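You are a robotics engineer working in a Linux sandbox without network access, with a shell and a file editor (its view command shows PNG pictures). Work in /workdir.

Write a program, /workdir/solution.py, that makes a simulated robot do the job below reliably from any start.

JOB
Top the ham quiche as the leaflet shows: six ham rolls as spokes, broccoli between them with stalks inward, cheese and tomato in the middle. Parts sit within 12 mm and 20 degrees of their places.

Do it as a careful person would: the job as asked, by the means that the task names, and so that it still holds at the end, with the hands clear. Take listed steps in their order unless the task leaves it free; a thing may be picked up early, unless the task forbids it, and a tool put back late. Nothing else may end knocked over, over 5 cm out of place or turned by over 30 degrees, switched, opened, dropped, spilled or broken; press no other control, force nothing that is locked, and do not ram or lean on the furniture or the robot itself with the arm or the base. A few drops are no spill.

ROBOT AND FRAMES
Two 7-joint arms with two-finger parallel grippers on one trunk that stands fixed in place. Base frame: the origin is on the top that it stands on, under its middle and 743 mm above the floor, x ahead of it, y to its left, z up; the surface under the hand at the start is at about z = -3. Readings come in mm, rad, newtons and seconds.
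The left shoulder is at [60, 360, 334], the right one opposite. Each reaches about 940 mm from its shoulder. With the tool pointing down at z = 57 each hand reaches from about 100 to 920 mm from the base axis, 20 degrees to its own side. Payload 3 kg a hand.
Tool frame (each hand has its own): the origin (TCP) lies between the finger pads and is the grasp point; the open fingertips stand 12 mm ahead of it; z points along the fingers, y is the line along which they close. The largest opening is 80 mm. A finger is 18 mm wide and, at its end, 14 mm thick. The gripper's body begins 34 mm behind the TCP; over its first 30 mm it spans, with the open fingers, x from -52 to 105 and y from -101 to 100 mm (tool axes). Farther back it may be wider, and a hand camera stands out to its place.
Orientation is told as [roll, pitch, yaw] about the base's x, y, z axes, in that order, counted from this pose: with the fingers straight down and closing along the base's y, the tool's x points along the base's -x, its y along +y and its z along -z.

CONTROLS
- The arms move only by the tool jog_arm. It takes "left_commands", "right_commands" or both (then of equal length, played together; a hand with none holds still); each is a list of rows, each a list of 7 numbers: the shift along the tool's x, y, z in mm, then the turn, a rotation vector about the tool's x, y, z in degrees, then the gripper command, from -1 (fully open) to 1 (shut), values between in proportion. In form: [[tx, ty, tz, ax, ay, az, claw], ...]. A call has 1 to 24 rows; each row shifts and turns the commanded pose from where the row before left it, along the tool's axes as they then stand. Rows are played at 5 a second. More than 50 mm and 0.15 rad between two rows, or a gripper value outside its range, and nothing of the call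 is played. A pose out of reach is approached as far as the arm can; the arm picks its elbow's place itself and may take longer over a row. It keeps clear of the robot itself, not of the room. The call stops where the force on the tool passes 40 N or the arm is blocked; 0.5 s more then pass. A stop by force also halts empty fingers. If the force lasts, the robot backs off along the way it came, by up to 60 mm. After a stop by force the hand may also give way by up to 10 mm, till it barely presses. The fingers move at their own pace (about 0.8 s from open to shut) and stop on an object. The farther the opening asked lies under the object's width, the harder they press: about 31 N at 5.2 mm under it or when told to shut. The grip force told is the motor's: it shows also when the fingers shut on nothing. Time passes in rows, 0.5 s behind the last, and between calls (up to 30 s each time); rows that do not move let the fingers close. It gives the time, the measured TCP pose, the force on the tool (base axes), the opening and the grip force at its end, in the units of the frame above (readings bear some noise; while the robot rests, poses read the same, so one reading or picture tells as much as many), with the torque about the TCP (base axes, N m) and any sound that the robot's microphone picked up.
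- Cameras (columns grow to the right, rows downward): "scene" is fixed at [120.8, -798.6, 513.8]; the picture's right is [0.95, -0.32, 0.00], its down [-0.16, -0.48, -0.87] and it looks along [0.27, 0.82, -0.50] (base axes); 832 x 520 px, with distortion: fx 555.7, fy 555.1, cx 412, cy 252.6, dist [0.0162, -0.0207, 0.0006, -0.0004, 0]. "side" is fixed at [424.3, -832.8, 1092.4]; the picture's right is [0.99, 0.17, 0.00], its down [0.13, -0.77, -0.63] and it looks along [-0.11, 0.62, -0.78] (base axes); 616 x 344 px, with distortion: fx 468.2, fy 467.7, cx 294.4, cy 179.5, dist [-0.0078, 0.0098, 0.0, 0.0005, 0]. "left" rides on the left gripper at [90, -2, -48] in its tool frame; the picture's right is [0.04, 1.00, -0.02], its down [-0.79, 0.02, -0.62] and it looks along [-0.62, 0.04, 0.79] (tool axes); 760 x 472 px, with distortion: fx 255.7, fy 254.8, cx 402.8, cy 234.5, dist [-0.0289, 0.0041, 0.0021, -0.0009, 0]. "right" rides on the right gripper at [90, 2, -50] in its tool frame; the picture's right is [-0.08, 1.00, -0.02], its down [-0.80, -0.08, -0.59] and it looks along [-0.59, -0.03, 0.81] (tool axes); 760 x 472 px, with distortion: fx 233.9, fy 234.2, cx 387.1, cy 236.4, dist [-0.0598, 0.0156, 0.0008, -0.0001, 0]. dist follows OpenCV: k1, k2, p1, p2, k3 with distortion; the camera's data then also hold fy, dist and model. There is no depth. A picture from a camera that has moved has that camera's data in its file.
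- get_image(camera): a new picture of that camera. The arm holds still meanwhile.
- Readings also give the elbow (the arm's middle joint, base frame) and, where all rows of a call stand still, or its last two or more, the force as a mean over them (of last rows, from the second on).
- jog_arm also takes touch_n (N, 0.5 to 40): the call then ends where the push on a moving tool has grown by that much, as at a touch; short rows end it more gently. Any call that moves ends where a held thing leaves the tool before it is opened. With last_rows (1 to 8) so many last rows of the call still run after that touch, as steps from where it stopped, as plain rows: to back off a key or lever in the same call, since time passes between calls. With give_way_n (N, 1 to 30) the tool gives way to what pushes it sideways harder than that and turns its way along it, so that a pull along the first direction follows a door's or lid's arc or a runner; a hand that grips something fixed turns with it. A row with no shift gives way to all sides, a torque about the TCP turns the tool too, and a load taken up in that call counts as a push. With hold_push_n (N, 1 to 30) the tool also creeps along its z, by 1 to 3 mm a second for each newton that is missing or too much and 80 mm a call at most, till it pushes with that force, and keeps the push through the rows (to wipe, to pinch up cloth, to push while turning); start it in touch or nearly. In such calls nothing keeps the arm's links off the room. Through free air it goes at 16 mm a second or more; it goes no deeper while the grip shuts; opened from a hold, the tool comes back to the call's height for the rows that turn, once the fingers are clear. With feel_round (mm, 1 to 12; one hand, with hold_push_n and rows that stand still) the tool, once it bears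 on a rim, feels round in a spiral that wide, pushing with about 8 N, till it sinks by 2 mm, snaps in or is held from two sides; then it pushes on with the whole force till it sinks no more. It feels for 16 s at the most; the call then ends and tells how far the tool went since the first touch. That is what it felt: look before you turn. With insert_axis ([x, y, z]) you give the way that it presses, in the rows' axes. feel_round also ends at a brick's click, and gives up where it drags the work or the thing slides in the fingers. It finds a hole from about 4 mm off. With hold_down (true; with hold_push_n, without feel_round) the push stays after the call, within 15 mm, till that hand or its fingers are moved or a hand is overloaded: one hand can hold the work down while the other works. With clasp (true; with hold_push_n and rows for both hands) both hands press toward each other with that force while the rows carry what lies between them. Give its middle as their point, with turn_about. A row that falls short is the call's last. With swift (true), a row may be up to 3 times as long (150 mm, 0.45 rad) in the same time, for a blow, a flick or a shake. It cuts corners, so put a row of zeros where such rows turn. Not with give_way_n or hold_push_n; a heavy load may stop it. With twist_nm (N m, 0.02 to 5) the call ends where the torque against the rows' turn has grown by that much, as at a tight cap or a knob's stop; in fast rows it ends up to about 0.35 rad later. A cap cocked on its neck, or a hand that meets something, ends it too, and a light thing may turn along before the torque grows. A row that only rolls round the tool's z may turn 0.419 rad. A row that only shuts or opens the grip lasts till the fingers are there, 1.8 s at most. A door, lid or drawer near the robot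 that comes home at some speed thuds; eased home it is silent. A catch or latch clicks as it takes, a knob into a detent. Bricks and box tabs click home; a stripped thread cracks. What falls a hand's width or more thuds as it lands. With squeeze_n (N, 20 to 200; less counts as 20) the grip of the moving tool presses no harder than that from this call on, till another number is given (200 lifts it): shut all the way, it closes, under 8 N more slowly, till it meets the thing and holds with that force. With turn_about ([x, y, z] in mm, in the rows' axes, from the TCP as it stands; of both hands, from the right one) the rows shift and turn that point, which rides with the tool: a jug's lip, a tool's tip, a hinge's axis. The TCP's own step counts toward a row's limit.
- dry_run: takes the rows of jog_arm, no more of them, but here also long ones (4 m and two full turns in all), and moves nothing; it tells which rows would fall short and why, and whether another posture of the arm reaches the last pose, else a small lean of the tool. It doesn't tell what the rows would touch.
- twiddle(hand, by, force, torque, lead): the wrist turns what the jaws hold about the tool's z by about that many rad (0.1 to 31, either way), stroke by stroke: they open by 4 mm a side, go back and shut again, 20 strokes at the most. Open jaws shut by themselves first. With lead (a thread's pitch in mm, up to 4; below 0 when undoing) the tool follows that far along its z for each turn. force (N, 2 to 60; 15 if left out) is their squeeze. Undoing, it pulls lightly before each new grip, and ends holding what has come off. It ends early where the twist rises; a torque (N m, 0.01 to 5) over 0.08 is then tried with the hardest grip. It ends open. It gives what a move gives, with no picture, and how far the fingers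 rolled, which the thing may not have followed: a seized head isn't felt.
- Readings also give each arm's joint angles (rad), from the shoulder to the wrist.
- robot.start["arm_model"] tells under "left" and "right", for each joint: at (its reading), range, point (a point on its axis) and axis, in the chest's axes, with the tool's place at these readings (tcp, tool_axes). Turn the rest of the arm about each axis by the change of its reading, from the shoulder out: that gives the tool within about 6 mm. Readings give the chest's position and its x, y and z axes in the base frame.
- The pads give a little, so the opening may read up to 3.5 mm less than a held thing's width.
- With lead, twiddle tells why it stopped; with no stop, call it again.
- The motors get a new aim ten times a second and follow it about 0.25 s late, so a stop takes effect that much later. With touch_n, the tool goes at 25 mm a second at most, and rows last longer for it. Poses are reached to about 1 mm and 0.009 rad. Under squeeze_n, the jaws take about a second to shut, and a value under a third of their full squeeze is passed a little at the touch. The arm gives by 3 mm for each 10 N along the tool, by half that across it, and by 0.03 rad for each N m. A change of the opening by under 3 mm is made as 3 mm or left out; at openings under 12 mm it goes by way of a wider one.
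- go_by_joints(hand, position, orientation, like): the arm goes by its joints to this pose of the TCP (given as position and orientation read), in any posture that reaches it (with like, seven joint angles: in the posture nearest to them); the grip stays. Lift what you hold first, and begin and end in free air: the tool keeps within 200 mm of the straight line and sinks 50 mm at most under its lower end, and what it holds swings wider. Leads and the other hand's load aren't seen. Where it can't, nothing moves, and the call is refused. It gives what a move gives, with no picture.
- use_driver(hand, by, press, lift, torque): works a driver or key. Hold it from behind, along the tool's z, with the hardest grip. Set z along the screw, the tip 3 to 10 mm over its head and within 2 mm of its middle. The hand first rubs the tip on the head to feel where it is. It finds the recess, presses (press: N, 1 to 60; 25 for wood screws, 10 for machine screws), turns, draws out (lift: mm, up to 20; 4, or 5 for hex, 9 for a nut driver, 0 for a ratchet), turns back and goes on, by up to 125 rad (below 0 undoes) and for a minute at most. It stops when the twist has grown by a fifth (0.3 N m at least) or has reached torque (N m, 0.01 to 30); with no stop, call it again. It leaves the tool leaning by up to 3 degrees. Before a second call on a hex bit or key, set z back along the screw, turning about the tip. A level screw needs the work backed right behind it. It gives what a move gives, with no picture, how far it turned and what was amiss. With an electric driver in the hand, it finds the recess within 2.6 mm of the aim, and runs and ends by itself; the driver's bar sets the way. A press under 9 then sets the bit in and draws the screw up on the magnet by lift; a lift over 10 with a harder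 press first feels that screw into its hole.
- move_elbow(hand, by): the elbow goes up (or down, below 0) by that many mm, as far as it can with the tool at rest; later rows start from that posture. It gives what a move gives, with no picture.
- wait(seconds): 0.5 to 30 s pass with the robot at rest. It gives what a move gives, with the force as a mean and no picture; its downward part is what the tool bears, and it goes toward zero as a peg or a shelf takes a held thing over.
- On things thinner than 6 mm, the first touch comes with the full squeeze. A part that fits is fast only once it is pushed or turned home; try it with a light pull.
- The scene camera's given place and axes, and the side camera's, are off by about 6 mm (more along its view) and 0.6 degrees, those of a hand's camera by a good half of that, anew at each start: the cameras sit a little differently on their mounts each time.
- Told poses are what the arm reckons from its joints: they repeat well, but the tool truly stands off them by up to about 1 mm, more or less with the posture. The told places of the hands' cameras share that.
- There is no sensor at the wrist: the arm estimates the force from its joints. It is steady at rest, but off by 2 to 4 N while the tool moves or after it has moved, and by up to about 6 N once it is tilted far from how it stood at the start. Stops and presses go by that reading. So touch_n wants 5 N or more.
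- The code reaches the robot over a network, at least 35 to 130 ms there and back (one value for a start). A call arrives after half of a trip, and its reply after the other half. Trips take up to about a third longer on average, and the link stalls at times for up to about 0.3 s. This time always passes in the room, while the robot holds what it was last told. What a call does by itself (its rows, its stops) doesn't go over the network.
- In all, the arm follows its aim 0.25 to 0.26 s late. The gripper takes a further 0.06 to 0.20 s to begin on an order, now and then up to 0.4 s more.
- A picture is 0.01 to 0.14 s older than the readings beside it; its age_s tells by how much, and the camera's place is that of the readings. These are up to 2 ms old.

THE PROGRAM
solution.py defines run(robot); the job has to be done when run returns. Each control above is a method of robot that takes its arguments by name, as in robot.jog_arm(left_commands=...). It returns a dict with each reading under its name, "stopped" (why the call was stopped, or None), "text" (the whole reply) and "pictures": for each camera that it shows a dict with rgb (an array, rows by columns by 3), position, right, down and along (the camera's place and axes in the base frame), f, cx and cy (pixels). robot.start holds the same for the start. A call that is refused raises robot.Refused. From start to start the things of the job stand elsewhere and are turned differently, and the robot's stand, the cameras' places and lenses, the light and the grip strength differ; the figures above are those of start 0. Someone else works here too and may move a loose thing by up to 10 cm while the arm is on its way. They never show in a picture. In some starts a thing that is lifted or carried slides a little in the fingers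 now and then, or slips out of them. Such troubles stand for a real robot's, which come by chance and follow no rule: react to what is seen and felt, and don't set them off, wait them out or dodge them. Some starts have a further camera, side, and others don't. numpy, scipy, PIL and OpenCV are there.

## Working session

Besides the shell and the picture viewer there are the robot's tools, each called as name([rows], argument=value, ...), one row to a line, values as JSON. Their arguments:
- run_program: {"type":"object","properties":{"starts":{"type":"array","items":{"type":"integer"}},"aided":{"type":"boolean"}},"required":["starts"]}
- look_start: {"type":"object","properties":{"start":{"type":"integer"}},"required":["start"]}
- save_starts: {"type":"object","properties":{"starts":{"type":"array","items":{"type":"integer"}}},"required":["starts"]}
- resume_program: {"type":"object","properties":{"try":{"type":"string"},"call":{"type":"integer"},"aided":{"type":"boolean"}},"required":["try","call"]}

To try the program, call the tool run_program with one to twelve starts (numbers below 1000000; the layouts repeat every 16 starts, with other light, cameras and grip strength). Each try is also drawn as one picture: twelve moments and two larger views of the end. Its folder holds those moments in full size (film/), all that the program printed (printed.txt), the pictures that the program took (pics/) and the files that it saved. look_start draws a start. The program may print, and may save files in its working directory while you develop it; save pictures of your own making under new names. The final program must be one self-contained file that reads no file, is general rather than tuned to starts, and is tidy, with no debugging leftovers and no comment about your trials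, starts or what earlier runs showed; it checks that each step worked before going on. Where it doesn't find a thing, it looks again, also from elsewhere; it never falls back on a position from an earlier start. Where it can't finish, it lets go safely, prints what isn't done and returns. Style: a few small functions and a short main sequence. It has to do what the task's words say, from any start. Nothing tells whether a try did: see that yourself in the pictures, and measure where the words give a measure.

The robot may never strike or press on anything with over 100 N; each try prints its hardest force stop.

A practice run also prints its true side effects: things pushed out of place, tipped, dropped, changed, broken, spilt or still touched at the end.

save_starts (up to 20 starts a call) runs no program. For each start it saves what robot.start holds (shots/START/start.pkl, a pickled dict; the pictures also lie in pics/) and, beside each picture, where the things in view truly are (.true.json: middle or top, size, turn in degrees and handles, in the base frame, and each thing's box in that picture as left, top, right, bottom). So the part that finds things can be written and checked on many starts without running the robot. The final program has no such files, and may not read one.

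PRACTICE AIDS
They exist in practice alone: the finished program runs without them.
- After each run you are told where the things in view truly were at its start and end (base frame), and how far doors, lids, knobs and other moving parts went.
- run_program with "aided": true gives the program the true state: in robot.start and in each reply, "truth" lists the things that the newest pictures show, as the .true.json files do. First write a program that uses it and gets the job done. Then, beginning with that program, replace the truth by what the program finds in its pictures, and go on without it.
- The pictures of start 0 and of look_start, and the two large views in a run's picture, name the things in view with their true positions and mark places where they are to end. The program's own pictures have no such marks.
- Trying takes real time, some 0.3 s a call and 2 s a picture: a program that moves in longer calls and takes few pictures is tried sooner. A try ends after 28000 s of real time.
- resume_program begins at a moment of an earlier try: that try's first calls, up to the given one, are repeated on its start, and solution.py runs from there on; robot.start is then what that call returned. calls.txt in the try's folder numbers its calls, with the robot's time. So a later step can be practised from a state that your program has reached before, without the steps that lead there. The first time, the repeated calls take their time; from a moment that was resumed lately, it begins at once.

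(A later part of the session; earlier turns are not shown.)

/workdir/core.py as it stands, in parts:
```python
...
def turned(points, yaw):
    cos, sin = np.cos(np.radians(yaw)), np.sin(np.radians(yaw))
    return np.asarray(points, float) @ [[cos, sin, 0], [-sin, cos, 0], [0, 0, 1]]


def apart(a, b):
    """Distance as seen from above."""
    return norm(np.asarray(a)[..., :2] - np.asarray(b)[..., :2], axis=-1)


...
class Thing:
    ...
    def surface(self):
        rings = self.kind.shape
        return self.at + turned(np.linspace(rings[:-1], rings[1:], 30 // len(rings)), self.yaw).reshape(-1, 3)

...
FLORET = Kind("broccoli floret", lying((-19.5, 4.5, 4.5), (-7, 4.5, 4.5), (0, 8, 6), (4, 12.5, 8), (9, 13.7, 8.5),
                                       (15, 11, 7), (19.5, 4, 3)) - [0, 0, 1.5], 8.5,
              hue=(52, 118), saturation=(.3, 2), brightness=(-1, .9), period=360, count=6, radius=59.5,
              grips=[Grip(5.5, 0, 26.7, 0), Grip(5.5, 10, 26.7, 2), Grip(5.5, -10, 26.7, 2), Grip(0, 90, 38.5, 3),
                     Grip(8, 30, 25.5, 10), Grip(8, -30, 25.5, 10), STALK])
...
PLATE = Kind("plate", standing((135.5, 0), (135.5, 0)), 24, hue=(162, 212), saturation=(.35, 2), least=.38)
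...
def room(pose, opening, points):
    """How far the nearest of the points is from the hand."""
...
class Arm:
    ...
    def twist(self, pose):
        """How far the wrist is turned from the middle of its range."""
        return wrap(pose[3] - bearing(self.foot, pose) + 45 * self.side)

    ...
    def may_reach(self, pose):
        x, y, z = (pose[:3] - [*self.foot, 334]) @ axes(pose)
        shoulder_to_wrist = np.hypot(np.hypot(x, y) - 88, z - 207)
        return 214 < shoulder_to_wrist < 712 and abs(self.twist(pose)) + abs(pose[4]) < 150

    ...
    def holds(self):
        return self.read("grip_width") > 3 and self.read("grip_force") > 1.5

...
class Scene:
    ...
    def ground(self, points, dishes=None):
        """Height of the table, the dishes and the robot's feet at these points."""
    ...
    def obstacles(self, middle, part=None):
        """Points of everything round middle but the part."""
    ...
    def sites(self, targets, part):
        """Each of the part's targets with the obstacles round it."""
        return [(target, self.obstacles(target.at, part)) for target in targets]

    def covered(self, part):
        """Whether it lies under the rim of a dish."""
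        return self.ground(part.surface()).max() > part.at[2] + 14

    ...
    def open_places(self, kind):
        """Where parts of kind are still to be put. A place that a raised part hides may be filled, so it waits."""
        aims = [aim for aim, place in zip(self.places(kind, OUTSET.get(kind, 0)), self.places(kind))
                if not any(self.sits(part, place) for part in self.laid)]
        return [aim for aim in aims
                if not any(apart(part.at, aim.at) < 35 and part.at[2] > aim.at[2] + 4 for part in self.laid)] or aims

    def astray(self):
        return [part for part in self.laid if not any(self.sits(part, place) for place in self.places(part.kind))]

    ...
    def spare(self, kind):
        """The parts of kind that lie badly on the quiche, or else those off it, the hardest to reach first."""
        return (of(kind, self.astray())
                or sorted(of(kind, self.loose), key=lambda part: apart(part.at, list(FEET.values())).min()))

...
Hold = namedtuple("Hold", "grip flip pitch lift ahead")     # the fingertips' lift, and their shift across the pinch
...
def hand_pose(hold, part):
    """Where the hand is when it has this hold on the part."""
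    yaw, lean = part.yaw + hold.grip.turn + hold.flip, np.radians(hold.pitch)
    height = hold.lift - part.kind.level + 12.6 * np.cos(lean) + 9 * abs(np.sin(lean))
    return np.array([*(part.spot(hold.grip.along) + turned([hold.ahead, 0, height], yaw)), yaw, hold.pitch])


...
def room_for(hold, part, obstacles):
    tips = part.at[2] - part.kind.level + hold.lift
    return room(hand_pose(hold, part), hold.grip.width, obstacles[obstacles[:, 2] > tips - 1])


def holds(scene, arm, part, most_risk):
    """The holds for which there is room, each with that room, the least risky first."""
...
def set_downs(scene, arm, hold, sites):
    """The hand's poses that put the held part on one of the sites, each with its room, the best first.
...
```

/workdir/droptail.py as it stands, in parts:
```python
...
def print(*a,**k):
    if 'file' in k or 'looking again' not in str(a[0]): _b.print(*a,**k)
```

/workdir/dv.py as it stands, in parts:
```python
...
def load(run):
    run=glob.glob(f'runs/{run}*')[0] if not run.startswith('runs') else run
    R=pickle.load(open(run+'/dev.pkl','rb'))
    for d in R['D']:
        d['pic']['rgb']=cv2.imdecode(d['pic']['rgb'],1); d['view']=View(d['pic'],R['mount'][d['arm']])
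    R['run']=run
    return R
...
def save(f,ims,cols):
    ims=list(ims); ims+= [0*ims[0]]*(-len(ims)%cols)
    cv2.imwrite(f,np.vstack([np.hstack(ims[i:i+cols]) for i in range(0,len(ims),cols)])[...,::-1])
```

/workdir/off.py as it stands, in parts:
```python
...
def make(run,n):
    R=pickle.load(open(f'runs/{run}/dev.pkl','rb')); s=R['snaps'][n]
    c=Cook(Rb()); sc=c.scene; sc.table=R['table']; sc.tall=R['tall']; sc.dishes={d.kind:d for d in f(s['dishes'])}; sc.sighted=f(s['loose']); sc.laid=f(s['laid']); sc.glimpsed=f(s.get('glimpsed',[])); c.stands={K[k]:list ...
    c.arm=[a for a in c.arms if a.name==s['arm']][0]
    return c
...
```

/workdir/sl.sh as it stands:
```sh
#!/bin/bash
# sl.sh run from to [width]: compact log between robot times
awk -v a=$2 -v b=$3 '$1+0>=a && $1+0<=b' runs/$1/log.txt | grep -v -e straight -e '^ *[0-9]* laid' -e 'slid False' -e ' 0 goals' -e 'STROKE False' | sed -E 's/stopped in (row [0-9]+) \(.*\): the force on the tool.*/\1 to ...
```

run_program(starts=[257,259,260,261,264,265,266,267,268,270,271,282])

```text
start 257: the program ran to its end; ended at 945 s after 577 calls; force stops 0; side effects: none; picture: runs/059_start257/film.png
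truly, at the start (base frame, mm): ham quiche middle [367.0, 87.0, 16.0], turned -104.0 degrees; broccoli floret middle [408.0, 410.0, 5.0], turned 77.0 degrees; broccoli floret middle [342.0, 388.0, 5.0], turned -164.0 degrees; broccoli floret middle [358.0, 323.0, 5.0], turned -69.0 degrees; broccoli floret middle [464.0, 376.0, 5.0], turned 136.0 degrees; broccoli floret middle [423.0, 344.0, 5.0], turned -89.0 degrees; broccoli floret middle [432.0, 278.0, 5.0], turned 46.0 degrees; ham roll middle [218.0, -96.0, 10.0], turned 103.0 degrees; ham roll middle [210.0, -156.0, 10.0], turned -3.0 degrees; ham roll middle [203.0, -224.0, 10.0], turned 121.0 degrees; ham roll middle [320.0, -131.0, 10.0], turned -63.0 degrees; ham roll middle [290.0, -165.0, 10.0], turned 121.0 degrees; ham roll middle [274.0, -245.0, 10.0], turned -133.0 degrees; goat cheese round middle [247.0, -302.0, 9.0], turned 82.0 degrees; cherry tomato half middle [166.0, -210.0, 11.0], turned 115.0 degrees; quiche leaflet middle [620.0, 104.0, 125.0], turned -102.0 degrees
truly, at the end (base frame, mm): ham quiche middle [367.0, 87.0, 16.0], turned -104.0 degrees; broccoli floret middle [335.0, 142.0, 27.0], turned 120.0 degrees; broccoli floret middle [307.0, 85.0, 27.0], turned -178.0 degrees; broccoli floret middle [337.0, 33.0, 27.0], turned -122.0 degrees; broccoli floret middle [400.0, 143.0, 27.0], turned 61.0 degrees; broccoli floret middle [399.0, 32.0, 27.0], turned -62.0 degrees; broccoli floret middle [431.0, 88.0, 27.0], turned -2.0 degrees; ham roll middle [415.0, 116.0, 26.0], turned 30.0 degrees; ham roll middle [320.0, 60.0, 26.0], turned 30.0 degrees; ham roll middle [319.0, 117.0, 26.0], turned 150.0 degrees; ham roll middle [368.0, 32.0, 26.0], turned -90.0 degrees; ham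 roll middle [417.0, 60.0, 26.0], turned 150.0 degrees; ham roll middle [368.0, 145.0, 26.0], turned -90.0 degrees; goat cheese round middle [367.0, 89.0, 25.0], turned 112.0 degrees; cherry tomato half middle [367.0, 87.0, 40.0], turned 174.0 degrees; small salt pot middle [397.0, 781.0, 19.0], turned 77.0 degrees
truly, parts that move: window handle turns from 0 (shut) to 90 (open) degrees: 0 at the start, 0 to 0 on the way, 0 at the end
The quiche is topped.

start 259: the program ran to its end; ended at 785 s after 486 calls; force stops 0; side effects: none; picture: runs/059_start259/film.png
truly, at the start (base frame, mm): ham quiche middle [361.0, -116.0, 14.0], turned -79.0 degrees; broccoli floret middle [190.0, 167.0, 3.0], turned -73.0 degrees; broccoli floret middle [233.0, 123.0, 3.0], turned 95.0 degrees; broccoli floret middle [247.0, 73.0, 3.0], turned 3.0 degrees; broccoli floret middle [249.0, 195.0, 3.0], turned -176.0 degrees; broccoli floret middle [278.0, 159.0, 3.0], turned -42.0 degrees; broccoli floret middle [329.0, 114.0, 3.0], turned -15.0 degrees; ham roll middle [319.0, -362.0, 8.0], turned -159.0 degrees; ham roll middle [343.0, -398.0, 8.0], turned 34.0 degrees; ham roll middle [341.0, -454.0, 8.0], turned 24.0 degrees; ham roll middle [429.0, -308.0, 8.0], turned -13.0 degrees; ham roll middle [438.0, -367.0, 8.0], turned 21.0 degrees; ham roll middle [451.0, -427.0, 8.0], turned -71.0 degrees; goat cheese round middle [498.0, -428.0, 7.0], turned -56.0 degrees; cherry tomato half middle [232.0, -375.0, -2.0], turned -164.0 degrees; quiche leaflet middle [604.0, -74.0, 123.0], turned -76.0 degrees
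truly, at the end (base frame, mm): ham quiche middle [361.0, -116.0, 14.0], turned -79.0 degrees; broccoli floret middle [300.0, -114.0, 25.0], turned -177.0 degrees; broccoli floret middle [393.0, -60.0, 25.0], turned 58.0 degrees; broccoli floret middle [330.0, -61.0, 25.0], turned 120.0 degrees; broccoli floret middle [425.0, -117.0, 25.0], turned 4.0 degrees; broccoli floret middle [330.0, -169.0, 25.0], turned -120.0 degrees; broccoli floret middle [394.0, -171.0, 25.0], turned -59.0 degrees; ham roll middle [362.0, -171.0, 24.0], turned -90.0 degrees; ham roll middle [361.0, -60.0, 24.0], turned 90.0 degrees; ham roll middle [408.0, -86.0, 24.0], turned 30.0 degrees; ham roll middle [410.0, -143.0, 24.0], turned 150.0 degrees; ham roll middle [311.0, -143.0, 24.0], turned 30.0 degrees; ham roll middle [313.0, -87.0, 24.0], turned -30.0 degrees; goat cheese round middle [361.0, -116.0, 23.0], turned 4.0 degrees; cherry tomato half middle [362.0, -115.0, 37.0], turned -165.0 degrees; brunch leaflet middle [417.0, 764.0, 123.0], turned -76.0 degrees
The quiche is topped.

start 260: the program ran to its end; ended at 691 s after 490 calls; force stops 0; side effects: none; picture: runs/059_start260/film.png
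truly, at the start (base frame, mm): ham quiche middle [321.0, -20.0, 18.0], turned -103.0 degrees; broccoli floret middle [287.0, 344.0, 7.0], turned 105.0 degrees; broccoli floret middle [190.0, 360.0, 3.0], turned -58.0 degrees; broccoli floret middle [277.0, 240.0, 7.0], turned 138.0 degrees; broccoli floret middle [381.0, 483.0, 3.0], turned -64.0 degrees; broccoli floret middle [352.0, 305.0, 7.0], turned -28.0 degrees; broccoli floret middle [330.0, 246.0, 7.0], turned 135.0 degrees; ham roll middle [291.0, -187.0, 13.0], turned 157.0 degrees; ham roll middle [298.0, -242.0, 13.0], turned 3.0 degrees; ham roll middle [284.0, -297.0, 13.0], turned -162.0 degrees; ham roll middle [369.0, -183.0, 13.0], turned -53.0 degrees; ham roll middle [388.0, -231.0, 13.0], turned 16.0 degrees; ham roll middle [380.0, -298.0, 13.0], turned -123.0 degrees; goat cheese round middle [311.0, -432.0, 6.0], turned -46.0 degrees; cherry tomato half middle [230.0, -306.0, 8.0], turned 146.0 degrees; quiche leaflet middle [599.0, 87.0, 127.0], turned -87.0 degrees
truly, at the end (base frame, mm): ham quiche middle [321.0, -20.0, 18.0], turned -103.0 degrees; broccoli floret middle [290.0, 34.0, 29.0], turned 120.0 degrees; broccoli floret middle [190.0, 360.0, 3.0], turned -58.0 degrees; broccoli floret middle [384.0, -20.0, 29.0], turned -2.0 degrees; broccoli floret middle [353.0, -74.0, 29.0], turned -59.0 degrees; broccoli floret middle [290.0, -74.0, 29.0], turned -120.0 degrees; broccoli floret middle [352.0, 35.0, 29.0], turned 59.0 degrees; ham roll middle [291.0, -187.0, 13.0], turned 157.0 degrees; ham roll middle [298.0, -242.0, 13.0], turned 3.0 degrees; ham roll middle [284.0, -297.0, 13.0], turned -162.0 degrees; ham roll middle [369.0, -183.0, 13.0], turned -53.0 degrees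; ham roll middle [388.0, -231.0, 13.0], turned 16.0 degrees; ham roll middle [380.0, -298.0, 13.0], turned -123.0 degrees; goat cheese round middle [321.0, -20.0, 27.0], turned 18.0 degrees; cherry tomato half middle [230.0, -306.0, 8.0], turned 146.0 degrees; small juice bottle middle [333.0, 690.0, 46.0], turned 96.0 degrees
cheese round: stopped in row 9 (right hand): the held thing left the tool; looking again
Not done: a broccoli floret could not be put in its place, and the later steps were left out

start 261: the program ran to its end; ended at 1493 s after 1107 calls; force stops 0; side effects: none; picture: runs/059_start261/film.png
truly, at the start (base frame, mm): ham quiche middle [272.0, 147.0, 19.0], turned -123.0 degrees; broccoli floret middle [313.0, 499.0, 8.0], turned -68.0 degrees; broccoli floret middle [265.0, 434.0, 8.0], turned 45.0 degrees; broccoli floret middle [270.0, 385.0, 8.0], turned 16.0 degrees; broccoli floret middle [388.0, 480.0, 8.0], turned 106.0 degrees; broccoli floret middle [376.0, 400.0, 8.0], turned 88.0 degrees; broccoli floret middle [336.0, 363.0, 8.0], turned -172.0 degrees; ham roll middle [127.0, -57.0, 13.0], turned -25.0 degrees; ham roll middle [120.0, -104.0, 13.0], turned -15.0 degrees; ham roll middle [90.0, -153.0, 13.0], turned -10.0 degrees; ham roll middle [211.0, -51.0, 13.0], turned 157.0 degrees; ham roll middle [209.0, -106.0, 13.0], turned 10.0 degrees; ham roll middle [184.0, -168.0, 13.0], turned 50.0 degrees; goat cheese round middle [10.0, -243.0, 8.0], turned -159.0 degrees; cherry tomato half middle [58.0, -72.0, 10.0], turned -63.0 degrees; quiche leaflet middle [498.0, 68.0, 128.0], turned -104.0 degrees
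truly, at the end (base frame, mm): ham quiche middle [272.0, 147.0, 19.0], turned -123.0 degrees; broccoli floret middle [241.0, 93.0, 30.0], turned -120.0 degrees; broccoli floret middle [300.0, 199.0, 30.0], turned 63.0 degrees; broccoli floret middle [210.0, 148.0, 30.0], turned 179.0 degrees; broccoli floret middle [241.0, 201.0, 30.0], turned 124.0 degrees; broccoli floret middle [336.0, 147.0, 30.0], turned 1.0 degrees; broccoli floret middle [305.0, 93.0, 30.0], turned -58.0 degrees; ham roll middle [223.0, 118.0, 29.0], turned -150.0 degrees; ham roll middle [321.0, 175.0, 29.0], turned 30.0 degrees; ham roll middle [272.0, 92.0, 29.0], turned 90.0 degrees; ham roll middle [320.0, 120.0, 29.0], turned -30.0 degrees; ham roll middle [226.0, 174.0, 29.0], turned 150.0 degrees; ham roll middle [273.0, 202.0, 29.0], turned 90.0 degrees; goat cheese round middle [273.0, 148.0, 28.0], turned -160.0 degrees; cherry tomato half middle [270.0, 149.0, 43.0], turned 62.0 degrees; window handle middle [565.0, -439.0, 482.0], turned to 0.0 degrees (shut 0.0, open 90.0)
truly, parts that move: window handle turns from 0 (shut) to 90 (open) degrees: 0 at the start, 0 to 0 on the way, 0 at the end
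cheese round: the right arm fell short; looking again
The quiche is topped.

start 264: the program ran to its end; ended at 1135 s after 698 calls; force stops 0; side effects: none; picture: runs/059_start264/film.png
truly, at the start (base frame, mm): ham quiche middle [339.0, -104.0, 22.0], turned -82.0 degrees; broccoli floret middle [280.0, 240.0, 11.0], turned -66.0 degrees; broccoli floret middle [164.0, 246.0, 7.0], turned 66.0 degrees; broccoli floret middle [313.0, 62.0, 7.0], turned 135.0 degrees; broccoli floret middle [320.0, 270.0, 11.0], turned -44.0 degrees; broccoli floret middle [273.0, 195.0, 11.0], turned -153.0 degrees; broccoli floret middle [336.0, 125.0, 11.0], turned -100.0 degrees; ham roll middle [315.0, -306.0, 17.0], turned -145.0 degrees; ham roll middle [321.0, -388.0, 17.0], turned 90.0 degrees; ham roll middle [371.0, -415.0, 17.0], turned -153.0 degrees; ham roll middle [394.0, -275.0, 17.0], turned -105.0 degrees; ham roll middle [422.0, -334.0, 17.0], turned 11.0 degrees; ham roll middle [446.0, -388.0, 17.0], turned -31.0 degrees; goat cheese round middle [338.0, -515.0, 12.0], turned -57.0 degrees; cherry tomato half middle [239.0, -369.0, 7.0], turned -59.0 degrees; quiche leaflet middle [607.0, -67.0, 131.0], turned -80.0 degrees
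truly, at the end (base frame, mm): ham quiche middle [340.0, -104.0, 22.0], turned -82.0 degrees; broccoli floret middle [307.0, -159.0, 33.0], turned -121.0 degrees; broccoli floret middle [371.0, -50.0, 33.0], turned 60.0 degrees; broccoli floret middle [311.0, -44.0, 33.0], turned 127.0 degrees; broccoli floret middle [369.0, -155.0, 33.0], turned -59.0 degrees; broccoli floret middle [403.0, -104.0, 33.0], turned 1.0 degrees; broccoli floret middle [279.0, -104.0, 33.0], turned 180.0 degrees; ham roll middle [388.0, -77.0, 33.0], turned -149.0 degrees; ham roll middle [292.0, -131.0, 33.0], turned 30.0 degrees; ham roll middle [292.0, -75.0, 33.0], turned -30.0 degrees; ham roll middle [340.0, -50.0, 33.0], turned -90.0 degrees; ham roll middle [341.0, -162.0, 33.0], turned 91.0 degrees; ham roll middle [390.0, -133.0, 33.0], turned 150.0 degrees; goat cheese round middle [340.0, -103.0, 31.0], turned 3.0 degrees; cherry tomato half middle [340.0, -103.0, 46.0], turned 31.0 degrees; small juice bottle middle [302.0, 595.0, 50.0], turned 99.0 degrees
The quiche is topped.

start 265: the program ran to its end; ended at 933 s after 585 calls; force stops 0; side effects: none; picture: runs/059_start265/film.png
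truly, at the start (base frame, mm): ham quiche middle [362.0, 74.0, 23.0], turned -89.0 degrees; broccoli floret middle [404.0, 526.0, 8.0], turned -177.0 degrees; broccoli floret middle [329.0, 388.0, 12.0], turned 20.0 degrees; broccoli floret middle [349.0, 345.0, 12.0], turned 163.0 degrees; broccoli floret middle [391.0, 443.0, 12.0], turned 56.0 degrees; broccoli floret middle [432.0, 387.0, 12.0], turned 94.0 degrees; broccoli floret middle [414.0, 324.0, 12.0], turned -107.0 degrees; ham roll middle [222.0, -105.0, 17.0], turned -14.0 degrees; ham roll middle [224.0, -156.0, 17.0], turned -26.0 degrees; ham roll middle [180.0, -195.0, 17.0], turned 157.0 degrees; ham roll middle [317.0, -121.0, 17.0], turned -18.0 degrees; ham roll middle [304.0, -176.0, 17.0], turned 24.0 degrees; ham roll middle [299.0, -222.0, 17.0], turned 161.0 degrees; goat cheese round middle [286.0, -310.0, 16.0], turned 42.0 degrees; cherry tomato half middle [237.0, -241.0, 17.0], turned -174.0 degrees; quiche leaflet middle [586.0, -1.0, 132.0], turned -105.0 degrees
truly, at the end (base frame, mm): ham quiche middle [362.0, 74.0, 23.0], turned -89.0 degrees; broccoli floret middle [424.0, 72.0, 34.0], turned 0.0 degrees; broccoli floret middle [394.0, 19.0, 34.0], turned -60.0 degrees; broccoli floret middle [330.0, 129.0, 34.0], turned 121.0 degrees; broccoli floret middle [393.0, 132.0, 34.0], turned 51.0 degrees; broccoli floret middle [302.0, 74.0, 34.0], turned 177.0 degrees; broccoli floret middle [330.0, 19.0, 34.0], turned -113.0 degrees; ham roll middle [410.0, 102.0, 33.0], turned -150.0 degrees; ham roll middle [361.0, 18.0, 33.0], turned 90.0 degrees; ham roll middle [313.0, 47.0, 33.0], turned 30.0 degrees; ham roll middle [410.0, 47.0, 33.0], turned 150.0 degrees; ham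 roll middle [314.0, 103.0, 33.0], turned 150.0 degrees; ham roll middle [362.0, 129.0, 33.0], turned -90.0 degrees; goat cheese round middle [362.0, 73.0, 32.0], turned 102.0 degrees; cherry tomato half middle [362.0, 72.0, 46.0], turned -145.0 degrees; small salt pot middle [383.0, 775.0, 25.0], turned 78.0 degrees
broccoli floret: the fingers got no proper hold of the broccoli floret; looking again
The quiche is topped.

start 266: the program ran to its end; ended at 1151 s after 717 calls; force stops 0; side effects: none; picture: runs/059_start266/film.png
truly, at the start (base frame, mm): ham quiche middle [320.0, -100.0, 20.0], turned -59.0 degrees; broccoli floret middle [217.0, 241.0, 9.0], turned 71.0 degrees; broccoli floret middle [202.0, 172.0, 9.0], turned -20.0 degrees; broccoli floret middle [218.0, 110.0, 9.0], turned -66.0 degrees; broccoli floret middle [301.0, 246.0, 9.0], turned 111.0 degrees; broccoli floret middle [314.0, 136.0, 9.0], turned 124.0 degrees; ham roll middle [309.0, -292.0, 14.0], turned 168.0 degrees; ham roll middle [321.0, -356.0, 14.0], turned 120.0 degrees; ham roll middle [325.0, -422.0, 14.0], turned 2.0 degrees; ham roll middle [413.0, -317.0, 14.0], turned 0.0 degrees; ham roll middle [408.0, -363.0, 14.0], turned -27.0 degrees; ham roll middle [402.0, -427.0, 14.0], turned 20.0 degrees; goat cheese round middle [407.0, -513.0, 13.0], turned 32.0 degrees; cherry tomato half middle [210.0, -394.0, 5.0], turned -79.0 degrees; quiche leaflet middle [577.0, -85.0, 129.0], turned -77.0 degrees; ham board middle [358.0, -400.0, 2.0], turned -89.0 degrees
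truly, at the end (base frame, mm): ham quiche middle [320.0, -100.0, 20.0], turned -59.0 degrees; broccoli floret middle [290.0, -46.0, 31.0], turned 118.0 degrees; broccoli floret middle [289.0, -155.0, 31.0], turned -120.0 degrees; broccoli floret middle [353.0, -156.0, 31.0], turned -61.0 degrees; broccoli floret middle [257.0, -100.0, 31.0], turned -179.0 degrees; broccoli floret middle [384.0, -101.0, 31.0], turned 0.0 degrees; broccoli floret middle [353.0, -43.0, 31.0], turned 57.0 degrees; ham roll middle [321.0, -156.0, 30.0], turned -90.0 degrees; ham roll middle [275.0, -127.0, 30.0], turned 30.0 degrees; ham roll middle [321.0, -46.0, 30.0], turned 90.0 degrees; ham roll middle [371.0, -71.0, 30.0], turned -150.0 degrees; ham roll middle [272.0, -71.0, 30.0], turned 150.0 degrees; ham roll middle [372.0, -129.0, 30.0], turned 150.0 degrees; goat cheese round middle [321.0, -101.0, 29.0], turned 61.0 degrees; cherry tomato half middle [322.0, -100.0, 44.0], turned -109.0 degrees; small juice bottle middle [241.0, 579.0, 48.0], turned 101.0 degrees
truly, parts that move: window handle turns from 0 (shut) to 90 (open) degrees: 0 at the start, 0 to 0 on the way, 0 at the end
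ham roll: the ham roll is not where it was; looking again
The quiche is topped.

start 267: the program ran to its end; ended at 934 s after 575 calls; force stops 0; side effects: none; picture: runs/059_start267/film.png
truly, at the start (base frame, mm): ham quiche middle [331.0, 143.0, 21.0], turned 175.0 degrees; broccoli floret middle [281.0, 516.0, 10.0], turned -146.0 degrees; broccoli floret middle [298.0, 458.0, 10.0], turned -134.0 degrees; broccoli floret middle [303.0, 379.0, 10.0], turned -72.0 degrees; broccoli floret middle [379.0, 499.0, 10.0], turned 135.0 degrees; broccoli floret middle [341.0, 457.0, 10.0], turned -131.0 degrees; broccoli floret middle [377.0, 384.0, 10.0], turned 57.0 degrees; ham roll middle [305.0, -29.0, 15.0], turned -135.0 degrees; ham roll middle [276.0, -93.0, 15.0], turned -176.0 degrees; ham roll middle [275.0, -168.0, 15.0], turned 45.0 degrees; ham roll middle [368.0, -46.0, 15.0], turned -63.0 degrees; ham roll middle [347.0, -97.0, 15.0], turned 163.0 degrees; ham roll middle [375.0, -138.0, 15.0], turned 22.0 degrees; goat cheese round middle [373.0, -206.0, 14.0], turned -113.0 degrees; cherry tomato half middle [286.0, -214.0, 16.0], turned 60.0 degrees; quiche leaflet middle [588.0, 140.0, 130.0], turned -90.0 degrees
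truly, at the end (base frame, mm): ham quiche middle [331.0, 143.0, 21.0], turned 175.0 degrees; broccoli floret middle [392.0, 144.0, 32.0], turned 2.0 degrees; broccoli floret middle [268.0, 143.0, 32.0], turned 178.0 degrees; broccoli floret middle [361.0, 87.0, 32.0], turned -52.0 degrees; broccoli floret middle [300.0, 89.0, 32.0], turned -118.0 degrees; broccoli floret middle [361.0, 197.0, 32.0], turned 61.0 degrees; broccoli floret middle [377.0, 384.0, 10.0], turned 57.0 degrees; ham roll middle [305.0, -29.0, 15.0], turned -135.0 degrees; ham roll middle [276.0, -93.0, 15.0], turned -176.0 degrees; ham roll middle [275.0, -168.0, 15.0], turned 45.0 degrees; ham roll middle [368.0, -46.0, 15.0], turned -63.0 degrees; ham roll middle [347.0, -97.0, 15.0], turned 163.0 degrees; ham roll middle [375.0, -138.0, 15.0], turned 22.0 degrees; goat cheese round middle [330.0, 143.0, 30.0], turned -83.0 degrees; cherry tomato half middle [286.0, -214.0, 16.0], turned 60.0 degrees; small salt pot middle [224.0, 825.0, 23.0], turned 91.0 degrees
broccoli floret: stopped in row 15 (left hand): the force on the tool changed by as much as was asked; looking again
Not done: a broccoli floret could not be put in its place, and the later steps were left out

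start 268: the program ran to its end; ended at 1244 s after 771 calls; force stops 0; side effects: none; picture: runs/059_start268/film.png
truly, at the start (base frame, mm): ham quiche middle [321.0, -125.0, 23.0], turned 7.0 degrees; broccoli floret middle [160.0, 242.0, 8.0], turned 110.0 degrees; broccoli floret middle [286.0, 191.0, 12.0], turned 56.0 degrees; broccoli floret middle [275.0, 117.0, 12.0], turned 59.0 degrees; broccoli floret middle [357.0, 240.0, 12.0], turned -134.0 degrees; broccoli floret middle [352.0, 163.0, 12.0], turned 103.0 degrees; broccoli floret middle [332.0, 118.0, 12.0], turned 178.0 degrees; ham roll middle [291.0, -322.0, 17.0], turned 17.0 degrees; ham roll middle [287.0, -363.0, 17.0], turned 12.0 degrees; ham roll middle [272.0, -414.0, 17.0], turned -17.0 degrees; ham roll middle [361.0, -300.0, 17.0], turned -23.0 degrees; ham roll middle [367.0, -370.0, 17.0], turned 173.0 degrees; ham roll middle [407.0, -406.0, 17.0], turned 12.0 degrees; goat cheese round middle [355.0, -527.0, 16.0], turned 126.0 degrees; cherry tomato half middle [223.0, -420.0, 8.0], turned 51.0 degrees; quiche leaflet middle [571.0, -50.0, 132.0], turned -83.0 degrees
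truly, at the end (base frame, mm): ham quiche middle [321.0, -125.0, 23.0], turned 7.0 degrees; broccoli floret middle [353.0, -179.0, 34.0], turned -61.0 degrees; broccoli floret middle [353.0, -72.0, 34.0], turned 60.0 degrees; broccoli floret middle [290.0, -73.0, 34.0], turned 119.0 degrees; broccoli floret middle [290.0, -181.0, 34.0], turned -120.0 degrees; broccoli floret middle [261.0, -127.0, 34.0], turned 180.0 degrees; broccoli floret middle [382.0, -125.0, 34.0], turned 1.0 degrees; ham roll middle [321.0, -181.0, 33.0], turned 90.0 degrees; ham roll middle [321.0, -70.0, 33.0], turned 90.0 degrees; ham roll middle [273.0, -153.0, 33.0], turned 30.0 degrees; ham roll middle [368.0, -98.0, 33.0], turned 30.0 degrees; ham roll middle [373.0, -155.0, 33.0], turned -30.0 degrees; ham roll middle [276.0, -98.0, 33.0], turned 150.0 degrees; goat cheese round middle [321.0, -125.0, 32.0], turned 96.0 degrees; cherry tomato half middle [321.0, -126.0, 47.0], turned 111.0 degrees; boiled egg middle [251.0, 650.0, 31.0], turned 96.0 degrees
ham roll: the ham roll is not where it was; looking again
ham roll: the ham roll is not where it was; looking again
The quiche is topped.

start 270: the program ran to its end; ended at 1174 s after 770 calls; force stops 0; side effects: none; picture: runs/059_start270/film.png
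truly, at the start (base frame, mm): ham quiche middle [305.0, 48.0, 14.0], turned -84.0 degrees; broccoli floret middle [268.0, 347.0, 3.0], turned -127.0 degrees; broccoli floret middle [153.0, 504.0, -1.0], turned 47.0 degrees; broccoli floret middle [267.0, 271.0, 3.0], turned 157.0 degrees; broccoli floret middle [341.0, 371.0, 3.0], turned 121.0 degrees; broccoli floret middle [308.0, 303.0, 3.0], turned -71.0 degrees; broccoli floret middle [316.0, 240.0, 3.0], turned 161.0 degrees; ham roll middle [262.0, -127.0, 8.0], turned -179.0 degrees; ham roll middle [245.0, -179.0, 8.0], turned 101.0 degrees; ham roll middle [240.0, -239.0, 8.0], turned -176.0 degrees; ham roll middle [319.0, -103.0, 8.0], turned -33.0 degrees; ham roll middle [304.0, -172.0, 8.0], turned 160.0 degrees; ham roll middle [333.0, -251.0, 8.0], turned 152.0 degrees; goat cheese round middle [365.0, -375.0, -3.0], turned -19.0 degrees; cherry tomato half middle [154.0, -267.0, -1.0], turned -131.0 degrees; quiche leaflet middle [567.0, 6.0, 123.0], turned -88.0 degrees
truly, at the end (base frame, mm): ham quiche middle [305.0, 48.0, 14.0], turned -84.0 degrees; broccoli floret middle [337.0, -5.0, 25.0], turned -56.0 degrees; broccoli floret middle [243.0, 48.0, 25.0], turned 180.0 degrees; broccoli floret middle [275.0, 100.0, 25.0], turned 120.0 degrees; broccoli floret middle [337.0, 104.0, 25.0], turned 60.0 degrees; broccoli floret middle [274.0, -7.0, 25.0], turned -119.0 degrees; broccoli floret middle [368.0, 47.0, 25.0], turned 2.0 degrees; ham roll middle [258.0, 75.0, 24.0], turned 150.0 degrees; ham roll middle [355.0, 77.0, 24.0], turned 30.0 degrees; ham roll middle [306.0, -7.0, 24.0], turned -90.0 degrees; ham roll middle [354.0, 21.0, 24.0], turned -30.0 degrees; ham roll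 middle [256.0, 19.0, 24.0], turned 30.0 degrees; ham roll middle [305.0, 104.0, 24.0], turned 90.0 degrees; goat cheese round middle [306.0, 49.0, 23.0], turned -19.0 degrees; cherry tomato half middle [306.0, 46.0, 38.0], turned -101.0 degrees; small juice bottle middle [336.0, 744.0, 42.0], turned 92.0 degrees
truly, parts that move: window handle turns from 0 (shut) to 90 (open) degrees: 0 at the start, 0 to 0 on the way, 0 at the end
broccoli floret: the fingers got no proper hold of the broccoli floret; looking again
The quiche is topped.

start 271: the program ran to its end; ended at 871 s after 559 calls; force stops 0; side effects: none; picture: runs/059_start271/film.png
truly, at the start (base frame, mm): ham quiche middle [348.0, 104.0, 23.0], turned -70.0 degrees; broccoli floret middle [308.0, 480.0, 12.0], turned -137.0 degrees; broccoli floret middle [209.0, 566.0, 8.0], turned -92.0 degrees; broccoli floret middle [273.0, 403.0, 12.0], turned -63.0 degrees; broccoli floret middle [358.0, 505.0, 12.0], turned 115.0 degrees; broccoli floret middle [347.0, 450.0, 12.0], turned 40.0 degrees; broccoli floret middle [340.0, 378.0, 12.0], turned -122.0 degrees; ham roll middle [282.0, -71.0, 17.0], turned 49.0 degrees; ham roll middle [295.0, -132.0, 17.0], turned 169.0 degrees; ham roll middle [286.0, -187.0, 17.0], turned 107.0 degrees; ham roll middle [371.0, -83.0, 17.0], turned -130.0 degrees; ham roll middle [386.0, -125.0, 17.0], turned -128.0 degrees; ham roll middle [354.0, -183.0, 17.0], turned 169.0 degrees; goat cheese round middle [393.0, -269.0, 16.0], turned 133.0 degrees; cherry tomato half middle [181.0, -93.0, 8.0], turned -57.0 degrees; quiche leaflet middle [586.0, 141.0, 132.0], turned -85.0 degrees
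truly, at the end (base frame, mm): ham quiche middle [348.0, 104.0, 23.0], turned -70.0 degrees; broccoli floret middle [287.0, 105.0, 34.0], turned -178.0 degrees; broccoli floret middle [412.0, 103.0, 34.0], turned 1.0 degrees; broccoli floret middle [379.0, 51.0, 34.0], turned -59.0 degrees; broccoli floret middle [383.0, 160.0, 34.0], turned 66.0 degrees; broccoli floret middle [316.0, 49.0, 34.0], turned -120.0 degrees; broccoli floret middle [316.0, 160.0, 34.0], turned 123.0 degrees; ham roll middle [298.0, 76.0, 33.0], turned 30.0 degrees; ham roll middle [348.0, 48.0, 33.0], turned 90.0 degrees; ham roll middle [349.0, 162.0, 33.0], turned 90.0 degrees; ham roll middle [301.0, 132.0, 33.0], turned -30.0 degrees; ham roll middle [399.0, 76.0, 33.0], turned -31.0 degrees; ham roll middle [396.0, 132.0, 33.0], turned -150.0 degrees; goat cheese round middle [348.0, 103.0, 32.0], turned 163.0 degrees; cherry tomato half middle [348.0, 105.0, 47.0], turned 4.0 degrees; small salt pot middle [209.0, 821.0, 25.0], turned 91.0 degrees
The quiche is topped.

start 282: the program ran to its end; ended at 1074 s after 670 calls; force stops 0; side effects: none; picture: runs/059_start282/film.png
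truly, at the start (base frame, mm): ham quiche middle [320.0, -100.0, 20.0], turned -59.0 degrees; broccoli floret middle [217.0, 241.0, 9.0], turned 71.0 degrees; broccoli floret middle [202.0, 172.0, 9.0], turned -20.0 degrees; broccoli floret middle [218.0, 110.0, 9.0], turned -66.0 degrees; broccoli floret middle [301.0, 246.0, 9.0], turned 111.0 degrees; broccoli floret middle [314.0, 136.0, 9.0], turned 124.0 degrees; ham roll middle [309.0, -292.0, 14.0], turned 168.0 degrees; ham roll middle [321.0, -356.0, 14.0], turned 120.0 degrees; ham roll middle [325.0, -422.0, 14.0], turned 2.0 degrees; ham roll middle [413.0, -317.0, 14.0], turned 0.0 degrees; ham roll middle [408.0, -363.0, 14.0], turned -27.0 degrees; ham roll middle [402.0, -427.0, 14.0], turned 20.0 degrees; goat cheese round middle [407.0, -513.0, 13.0], turned 32.0 degrees; cherry tomato half middle [210.0, -394.0, 5.0], turned -79.0 degrees; quiche leaflet middle [577.0, -85.0, 129.0], turned -77.0 degrees; window handle middle [844.0, -484.0, 483.0], turned to 0.0 degrees (shut 0.0, open 90.0)
truly, at the end (base frame, mm): ham quiche middle [320.0, -100.0, 20.0], turned -59.0 degrees; broccoli floret middle [289.0, -46.0, 31.0], turned 118.0 degrees; broccoli floret middle [290.0, -152.0, 31.0], turned -120.0 degrees; broccoli floret middle [353.0, -154.0, 31.0], turned -60.0 degrees; broccoli floret middle [258.0, -98.0, 31.0], turned -178.0 degrees; broccoli floret middle [383.0, -99.0, 31.0], turned 0.0 degrees; broccoli floret middle [351.0, -43.0, 31.0], turned 58.0 degrees; ham roll middle [321.0, -42.0, 30.0], turned -90.0 degrees; ham roll middle [370.0, -71.0, 30.0], turned 30.0 degrees; ham roll middle [321.0, -158.0, 30.0], turned 90.0 degrees; ham roll middle [271.0, -128.0, 30.0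], turned 30.0 degrees; ham roll middle [370.0, -129.0, 30.0], turned 150.0 degrees; ham roll middle [274.0, -72.0, 30.0], turned 150.0 degrees; goat cheese round middle [322.0, -101.0, 29.0], turned 61.0 degrees; cherry tomato half middle [322.0, -98.0, 44.0], turned -49.0 degrees; small juice bottle middle [241.0, 579.0, 48.0], turned 101.0 degrees
truly, parts that move: window handle turns from 0 (shut) to 90 (open) degrees: 0 at the start, 0 to 0 on the way, 0 at the end
The quiche is topped.
```

```bash
cd /workdir; ./sl.sh 059_start260 480 700 200 | grep -v 'loose -1' | head -20; grep -c SLIDE runs/059_start260/log.txt; grep -m1 'loose 1' runs/059_start260/log.txt | cut -c1-330; echo; grep -m1 'loose 1' runs/059_start267/log.txt | cut -c1-330;  ./sl.sh 059_start267 400 940 170 | grep -v 'loose -1' | head -40
```

```text
  486 SLIDE call 328 p[311.7,290.2,18.6]0(0.68) 38 goals [[333.2,253,18.6]]
  498   low [349.7,224.4,21.6,-60,0] F [0.8,0.6,1] w 25.2 0
  503 STROKE True left p[311.7,290.2,18.6]0(0.68) [350,224,22,-60,0] [378,175]
  503 slid True
  527 loose 1 p[329.9,253.2,18.6]0(0.70) b[190.3,360,3.1]301(0.75)
  561 plan right b[190.3,360,3.1]301(0.75) 1 targets risk 14 False 2 dry 0s short: row 8,9,10,11,12 (row 8: the arm would meet the robot's b
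  561 plan right b[190.3,360,3.1]301(0.75) 156 targets risk 14 False 1 dry 1s short: row 8,9,10,11,12 (row 8: the arm would meet the robot's b
  561 plan right b[190.3,360,3.1]301(0.75) 1 targets risk 30 False 3 dry 0s short: row 8,9,10,11,12 (row 8: the arm would meet the robot's b
  561 plan right b[190.3,360,3.1]301(0.75) 156 targets risk 30 False 3 dry 1s short: row 8,9,10,11,12 (row 8: the arm would meet the robot's b
  561 plan right b[190.3,360,3.1]301(0.75) 1 targets risk inf False 3 dry 0s short: row 8,9,10,11,12 (row 8: the arm would meet the robot's b
  561 plan right b[190.3,360,3.1]301(0.75) 156 targets risk inf False 3 dry 1s short: row 8,9,10,11,12 (row 8: the arm would meet the robot's b
  643 loose 1 p[330.1,253.1,18.6]0(0.70) b[190.4,359.9,3.1]300(0.76)
  682 plan right b[190.4,359.9,3.1]300(0.76) 1 targets risk 14 False 2 dry 0s short: row 8,9,10,11,12 (row 8: the arm would meet the robot's b
  682 plan right b[190.4,359.9,3.1]300(0.76) 156 targets risk 14 False 1 dry 1s short: row 8,9,10,11,12 (row 8: the arm would meet the robot's b
  682 plan right b[190.4,359.9,3.1]300(0.76) 1 targets risk 30 False 3 dry 0s short: row 8,9,10,11,12 (row 8: the arm would meet the robot's b
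  682 plan right b[190.4,359.9,3.1]300(0.76) 156 targets risk 30 False 3 dry 1s short: row 8,9,10,11,12 (row 8: the arm would meet the robot's b
  682 plan right b[190.4,359.9,3.1]300(0.76) 1 targets risk inf False 3 dry 0s short: row 8,9,10,11,12 (row 8: the arm would meet the robot's b
  682 plan right b[190.4,359.9,3.1]300(0.76) 156 targets risk inf False 3 dry 1s short: row 8,9,10,11,12 (row 8: the arm would meet the robot's b
  691 END real 1208s cpu 186s
3
  124 loose 1 p[311.7,290.2,18.6]0(0.68) b[352.4,305.1,7.1]332(0.77) b[277.0,240.0,7.1]139(0.76) b[381.6,483.4,3.1]297(0.74) b[330.6,245.2,7.1]135(0.72) b[287.0,343.6,7.1]104(0.63) t[342.7,393.4,12.4]0(0.70)

  132 loose 1 q[329.0,143.6,19.8]0(0.71) p[326.2,446.4,21.3]0(0.67) b[301.3,379.0,9.8]287(0.79) b[340.6,457.5,9.8]231(0.78) b[377.5,498.6,9.8]133(0.74) b[376.6,383.9,9.8]58(0.70) b[280.3,517.0,9.8]211(0.65) b[297.2,458.3,9.8]229(0.62) t[344.7,419.8,9.8]0(0.66)
  408   low [356.3,446.2,18.7,270,10] F [1.9,0.8,1.3] w 33.8 17.4
  442 loose 1 q[330.5,143.3,19.8]0(1.00) p[326.2,446.5,21.3]0(0.68) b[355.2,446.2,9.8]176(0.78) b[377.6,498.5,9.8]134(0.74) b[376.6,383.8,9.8]58(0.70) b[279.9,516.9,9.8]2
  478 305 left b[355.2,446.2,9.8]176(0.78) (5.5,0) (180,0,2.5,0) room 12.5 -> [365,203,40,240,0] room 5.1
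  488   low [349.2,446.7,16.4,357.2,0] F [0.8,0.9,0] w 39.7 0.1
  490   grip 0 24.8 16.8
  503   low [364.5,203.5,39.9,240,0] F [0.9,1.3,0.2] w 24.2 17.3
  526 plan left b[377.6,498.5,9.8]134(0.74) 34 targets risk 14 True 2 dry 1s 
  526 328 left b[377.6,498.5,9.8]134(0.74) (0,90) (180,0,2.5,-3) room 8.3 -> [354,448,17,330,0] room 26.3
  536   low [375.3,496.4,16.4,402.7,0] F [1,1.3,1.3] w 47.1 0.1
  538   grip 0 35 17.1
  550   low [353.6,448,17.4,330,0] F [-0.1,1.1,1.7] w 35 16.8
  589 loose 1 q[330.2,144.2,19.8]0(1.00) p[326.7,446.7,21.3]0(0.68) b[355.2,447.9,9.8]61(0.80) b[376.6,384.4,9.8]57(0.70) b[280.3,516.9,9.8]208(0.66)
  617 387 left b[355.2,447.9,9.8]61(0.80) (5.5,0) (0,0,2.5,0) room 20 -> [296,85,40,240,0] room 5.1
  629   low [357.8,452.7,16.4,62,0] F [0.2,0.5,2.1] w 40.9 0.2
  631   grip 0 25.1 19.3
  645   low [296,84.9,39.9,240,0] F [1.8,1.8,0.1] w 25.1 18.1
  669 plan left b[280.3,516.9,9.8]208(0.66) 40 targets risk 30 True 2 dry 0s 
  669 411 left b[280.3,516.9,9.8]208(0.66) (0,90) (0,48,2.5,3) room 2.5 -> [329,505,20,330,48] room 5.6
  681   low [282.4,514.4,18.9,303.4,48] F [-0.5,-0.2,0.8] w 45 0
  682   grip 0 34.4 17.7
  694   low [329.3,505.2,19.9,330,48] F [0.9,1,0.2] w 33.5 17.1
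  735 loose 1 q[330.3,144.4,19.8]0(1.00) p[326.4,446.8,21.3]0(0.68) b[376.7,384.2,9.8]57(0.70) b[326.8,507.6,9.8]240(0.68)
  763 472 left b[326.8,507.6,9.8]240(0.68) (5.5,0) (0,0,2.5,0) room 12.1 -> [399,144,40,0,0] room 5
  779   low [324.4,502.3,16.4,240,0] F [1.3,0.6,1.6] w 40 0
  780   grip 0 24.2 18
  794   low [398.6,144.4,39.9,0,0] F [0.7,1.5,0.5] w 23.2 17.5
  839 loose 1 q[330.2,144.1,19.8]0(1.00) p[326.2,446.5,21.3]0(0.69) b[376.4,384,9.8]57(0.70)
  934 END real 1556s cpu 270s
```

```bash
cd /workdir && python3 - <<'E'
from off import *
np.set_printoptions(precision=1,suppress=True,linewidth=200)
R=pickle.load(open('runs/059_start260/dev.pkl','rb')); n=max(R['snaps']); print(n)
c=make('059_start260',n); sc=c.scene; p=sc.spare(FLORET)[0]; d=sc.dishes[PLATE]; st=c.stands[PLATE]+[d.at]
print('stands',np.array(st),'middle',sc.middle,'tall near',sc.tall[apart(sc.tall,d.at)<260].shape, np.sort(apart(sc.tall,d.at))[:5])
others=[o for o in sc.dishes.values() if o is not d]
for dist in 60,80:
  for yaw in range(-90,30,15):
    g=st[0]+turned([dist,0,0],yaw); print(dist,yaw,'gain %.0f'%(apart(p.at,g)-apart(p.at,st).max()),'tall %.0f'%apart(sc.tall,g).min(),'quiche %.0f'%apart(sc.middle,g),end=' | ')
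print()
t=sc.tall[np.argsort(apart(sc.tall,[380,250]))[:8]]; print(t.tolist().__repr__()[:0],t.round().astype(int).tolist())
R=pickle.load(open('runs/059_start267/dev.pkl','rb')); n=max(R['snaps']); print(n)
c=make('059_start267',n); sc=c.scene; p=sc.spare(FLORET)[0]
print(p.at,p.yaw,sc.covered(p),sc.table,sc.ground(p.surface()).max(),apart(p.surface(),sc.dishes[PLATE].at).max())
for a in c.arms:
    H=holds(sc,a,p,99); print(a.name,len(H),H[:2])
    T=sc.sites(sc.open_places(FLORET),p); print([len(set_downs(sc,a,h,T)) for h,_ in H[:9]])
print([ (q.at,q.yaw) for q in sc.open_places(FLORET)], len(sc.laid), len(sc.astray()))
E
```

```text
467
stands [[311.7 290.2  18.6]
 [329.9 253.2  18.6]
 [330.1 253.1  18.6]] middle [321.1 -19.8  17.1] tall near (529, 3) [184.6 197.8 197.9 198.2 198.4]
60 -90 gain 2 tall 201 quiche 250 | 60 -75 gain 11 tall 186 quiche 252 | 60 -60 gain 18 tall 171 quiche 259 | 60 -45 gain 23 tall 160 quiche 270 | 60 -30 gain 24 tall 153 quiche 283 | 60 -15 gain 23 tall 151 quiche 298 | 60 0 gain 18 tall 155 quiche 314 | 60 15 gain 11 tall 160 quiche 329 | 80 -90 gain 17 tall 202 quiche 230 | 80 -75 gain 29 tall 181 quiche 233 | 80 -60 gain 37 tall 161 quiche 243 | 80 -45 gain 42 tall 145 quiche 258 | 80 -30 gain 44 tall 134 quiche 277 | 80 -15 gain 42 tall 131 quiche 297 | 80 0 gain 37 tall 136 quiche 318 | 80 15 gain 29 tall 142 quiche 338 | 
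 [[513, 227, 63], [528, 262, 64], [529, 250, 61], [527, 274, 62], [527, 274, 62], [529, 262, 64], [527, 274, 62], [529, 262, 63]]
570
[376.4 384.    9.8] 57.05913957825219 False -2.7466161820808423 1.2533838179191577 92.1780326886567
left 2 [(Hold(grip=Grip(along=0, turn=90, width=38.5, risk=3), flip=180, pitch=20, lift=np.float64(5.0), ahead=-3), np.float64(1.9748032128276733)), (Hold(grip=Grip(along=0, turn=90, width=38.5, risk=3), flip=180, pitch=30, lift=np.float64(2.5), ahead=-3), np.float64(1.594414921660313))]
[0, 0]
right 0 []
[]
[(array([299. , 197.8,  32.3]), np.float64(120.0))] 6 0
```

```bash
cd /workdir && python3 - <<'E'
from off import *
import glob
from scipy.cluster.hierarchy import fclusterdata
np.set_printoptions(precision=0,suppress=True,linewidth=200)
for f in sorted(glob.glob('runs/04[18]_*/dev.pkl')+glob.glob('runs/05[29]_*/dev.pkl')):
    R=pickle.load(open(f,'rb')); t=R['tall']; s=R['snaps'][min(R['snaps'])]
    np.save('/tmp/tall_%s.npy'%f[14:17],t)
    tr=cKDTree(t); from scipy.sparse.csgraph import connected_components
    n,c=connected_components(tr.sparse_distance_matrix(tr,30))
    o=['%d@%s'%((c==k).sum(),t[c==k].mean(0).astype(int).tolist()) for k in range(n) if (c==k).sum()<150 and t[c==k].mean(0)[0]<520 and abs(t[c==k].mean(0)[1])<560]
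    if o: print(f[14:17],*o)
E
for r in 041_start212 048_start228 052_start244; do grep -h -e 'STROKE True' runs/$r/log.txt | cut -c1-120; done; python3 -c "
import json,glob
for t in json.load(open(glob.glob('shots/4/pics/*side*.true.json')[0])):
    if 'leaflet' in str(t) or 'plate' in str(t): print(t)" 2>&1 | cut -c1-300
```

```text
  430 STROKE True left p[311.8,290.2,18.4]0(0.68) [366.0, 236.0, 21.0, -45.0, 0.0] [406.0, 196.0]
  512 STROKE True left p[339.7,260.9,18.4]0(0.69) [347.0, 185.0, 21.0, -85.0, 0.0] [350.0, 149.0]
 1060 STROKE True right p[341.0,237.2,18.4]0(0.70) [304.0, 304.0, 21.0, 119.0, 0.0] [268.0, 369.0]
  508 STROKE True right p[310.8,290.4,18.8]0(0.67) [365.0, 237.0, 22.0, 135.0, 15.0] [405.0, 196.0]
  606 STROKE True left p[339.7,261.5,18.8]0(0.70) [343.0, 186.0, 22.0, -87.0, 0.0] [345.0, 149.0]
 1088 STROKE True right p[342.2,240.9,18.8]0(0.70) [301.0, 305.0, 22.0, 122.0, 0.0] [263.0, 366.0]
```

```bash
cd /workdir && python3 - <<'E'
from off import *
np.set_printoptions(precision=1,suppress=True,linewidth=200)
c=make('059_start267',570); sc=c.scene; p=sc.spare(FLORET)[0]; a=c.arms[0]; ob=sc.obstacles(p.at,p)
for flip in 0,180:
  for pitch in 0,20:
    h=Hold(FLORET.grips[0],flip,pitch,2.5,0); pose=hand_pose(h,p)
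    print(pose,a.may_reach(pose),a.twist(pose),room(pose,80,sc.tall),room_for(h,p,ob))
print([(q.kind.name,q.at,round(q.score,2)) for q in sc.loose if q.at[1]>0])
R=pickle.load(open('runs/059_start267/dev.pkl','rb'))
print([x for x in R['snaps'][570]['loose'] if 'tom' in x[0]])
E
grep -m2 'loose -1' runs/059_start267/log.txt | cut -c1-420; ls shots/4/pics
```

```text
[379.4 388.6  16.4  57.1   0. ] True 96.94326758067007 30.0 -4.540077234926924
[379.4 388.6  18.7  57.1  20. ] True 96.94326758067007 30.0 -3.358240430730687
[379.4 388.6  16.4 237.1   0. ] True -83.05673241932993 30.0 -4.540077234926924
[379.4 388.6  18.7 237.1  20. ] True -83.05673241932993 30.0 -3.9491588328288056
[('broccoli floret', array([376.4, 384. ,   9.8]), 0.7)]
[('tomato half', [285.24904511797706, -214.26675556969144, 15.753383817919158], 0.0, 0.9149150848388672)]
  132 loose -1 B[319.9,-136.0,2.3]92(0.76) c[373.0,-205.8,13.8]0(0.93) h[275.5,-93.0,15.3]5(0.86) h[347.0,-96.6,15.3]163(0.86) h[375.2,-138.7,15.3]23(0.86) h[275.5,-168.2,15.3]46(0.85) h[366.7,-46.9,15.3]118(0.84) h[304.6,-29.0,15.3]45(0.83) t[285.4,-214.3,15.8]0(0.92)
  893 loose -1 B[319.6,-136.0,2.3]92(0.78) h[375.1,-138.7,15.3]23(0.86) h[275.4,-92.9,15.3]5(0.86) h[346.9,-96.6,15.3]163(0.86) h[275.3,-168.2,15.3]46(0.85) h[366.7,-46.9,15.3]118(0.84) h[304.7,-29.0,15.3]44(0.83) t[285.2,-214.3,15.8]0(0.91)
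000_left.json
000_left.png
000_left.true.json
000_right.json
000_right.png
000_right.true.json
000_scene.json
000_scene.png
000_scene.true.json
000_side.json
000_side.png
000_side.true.json
```

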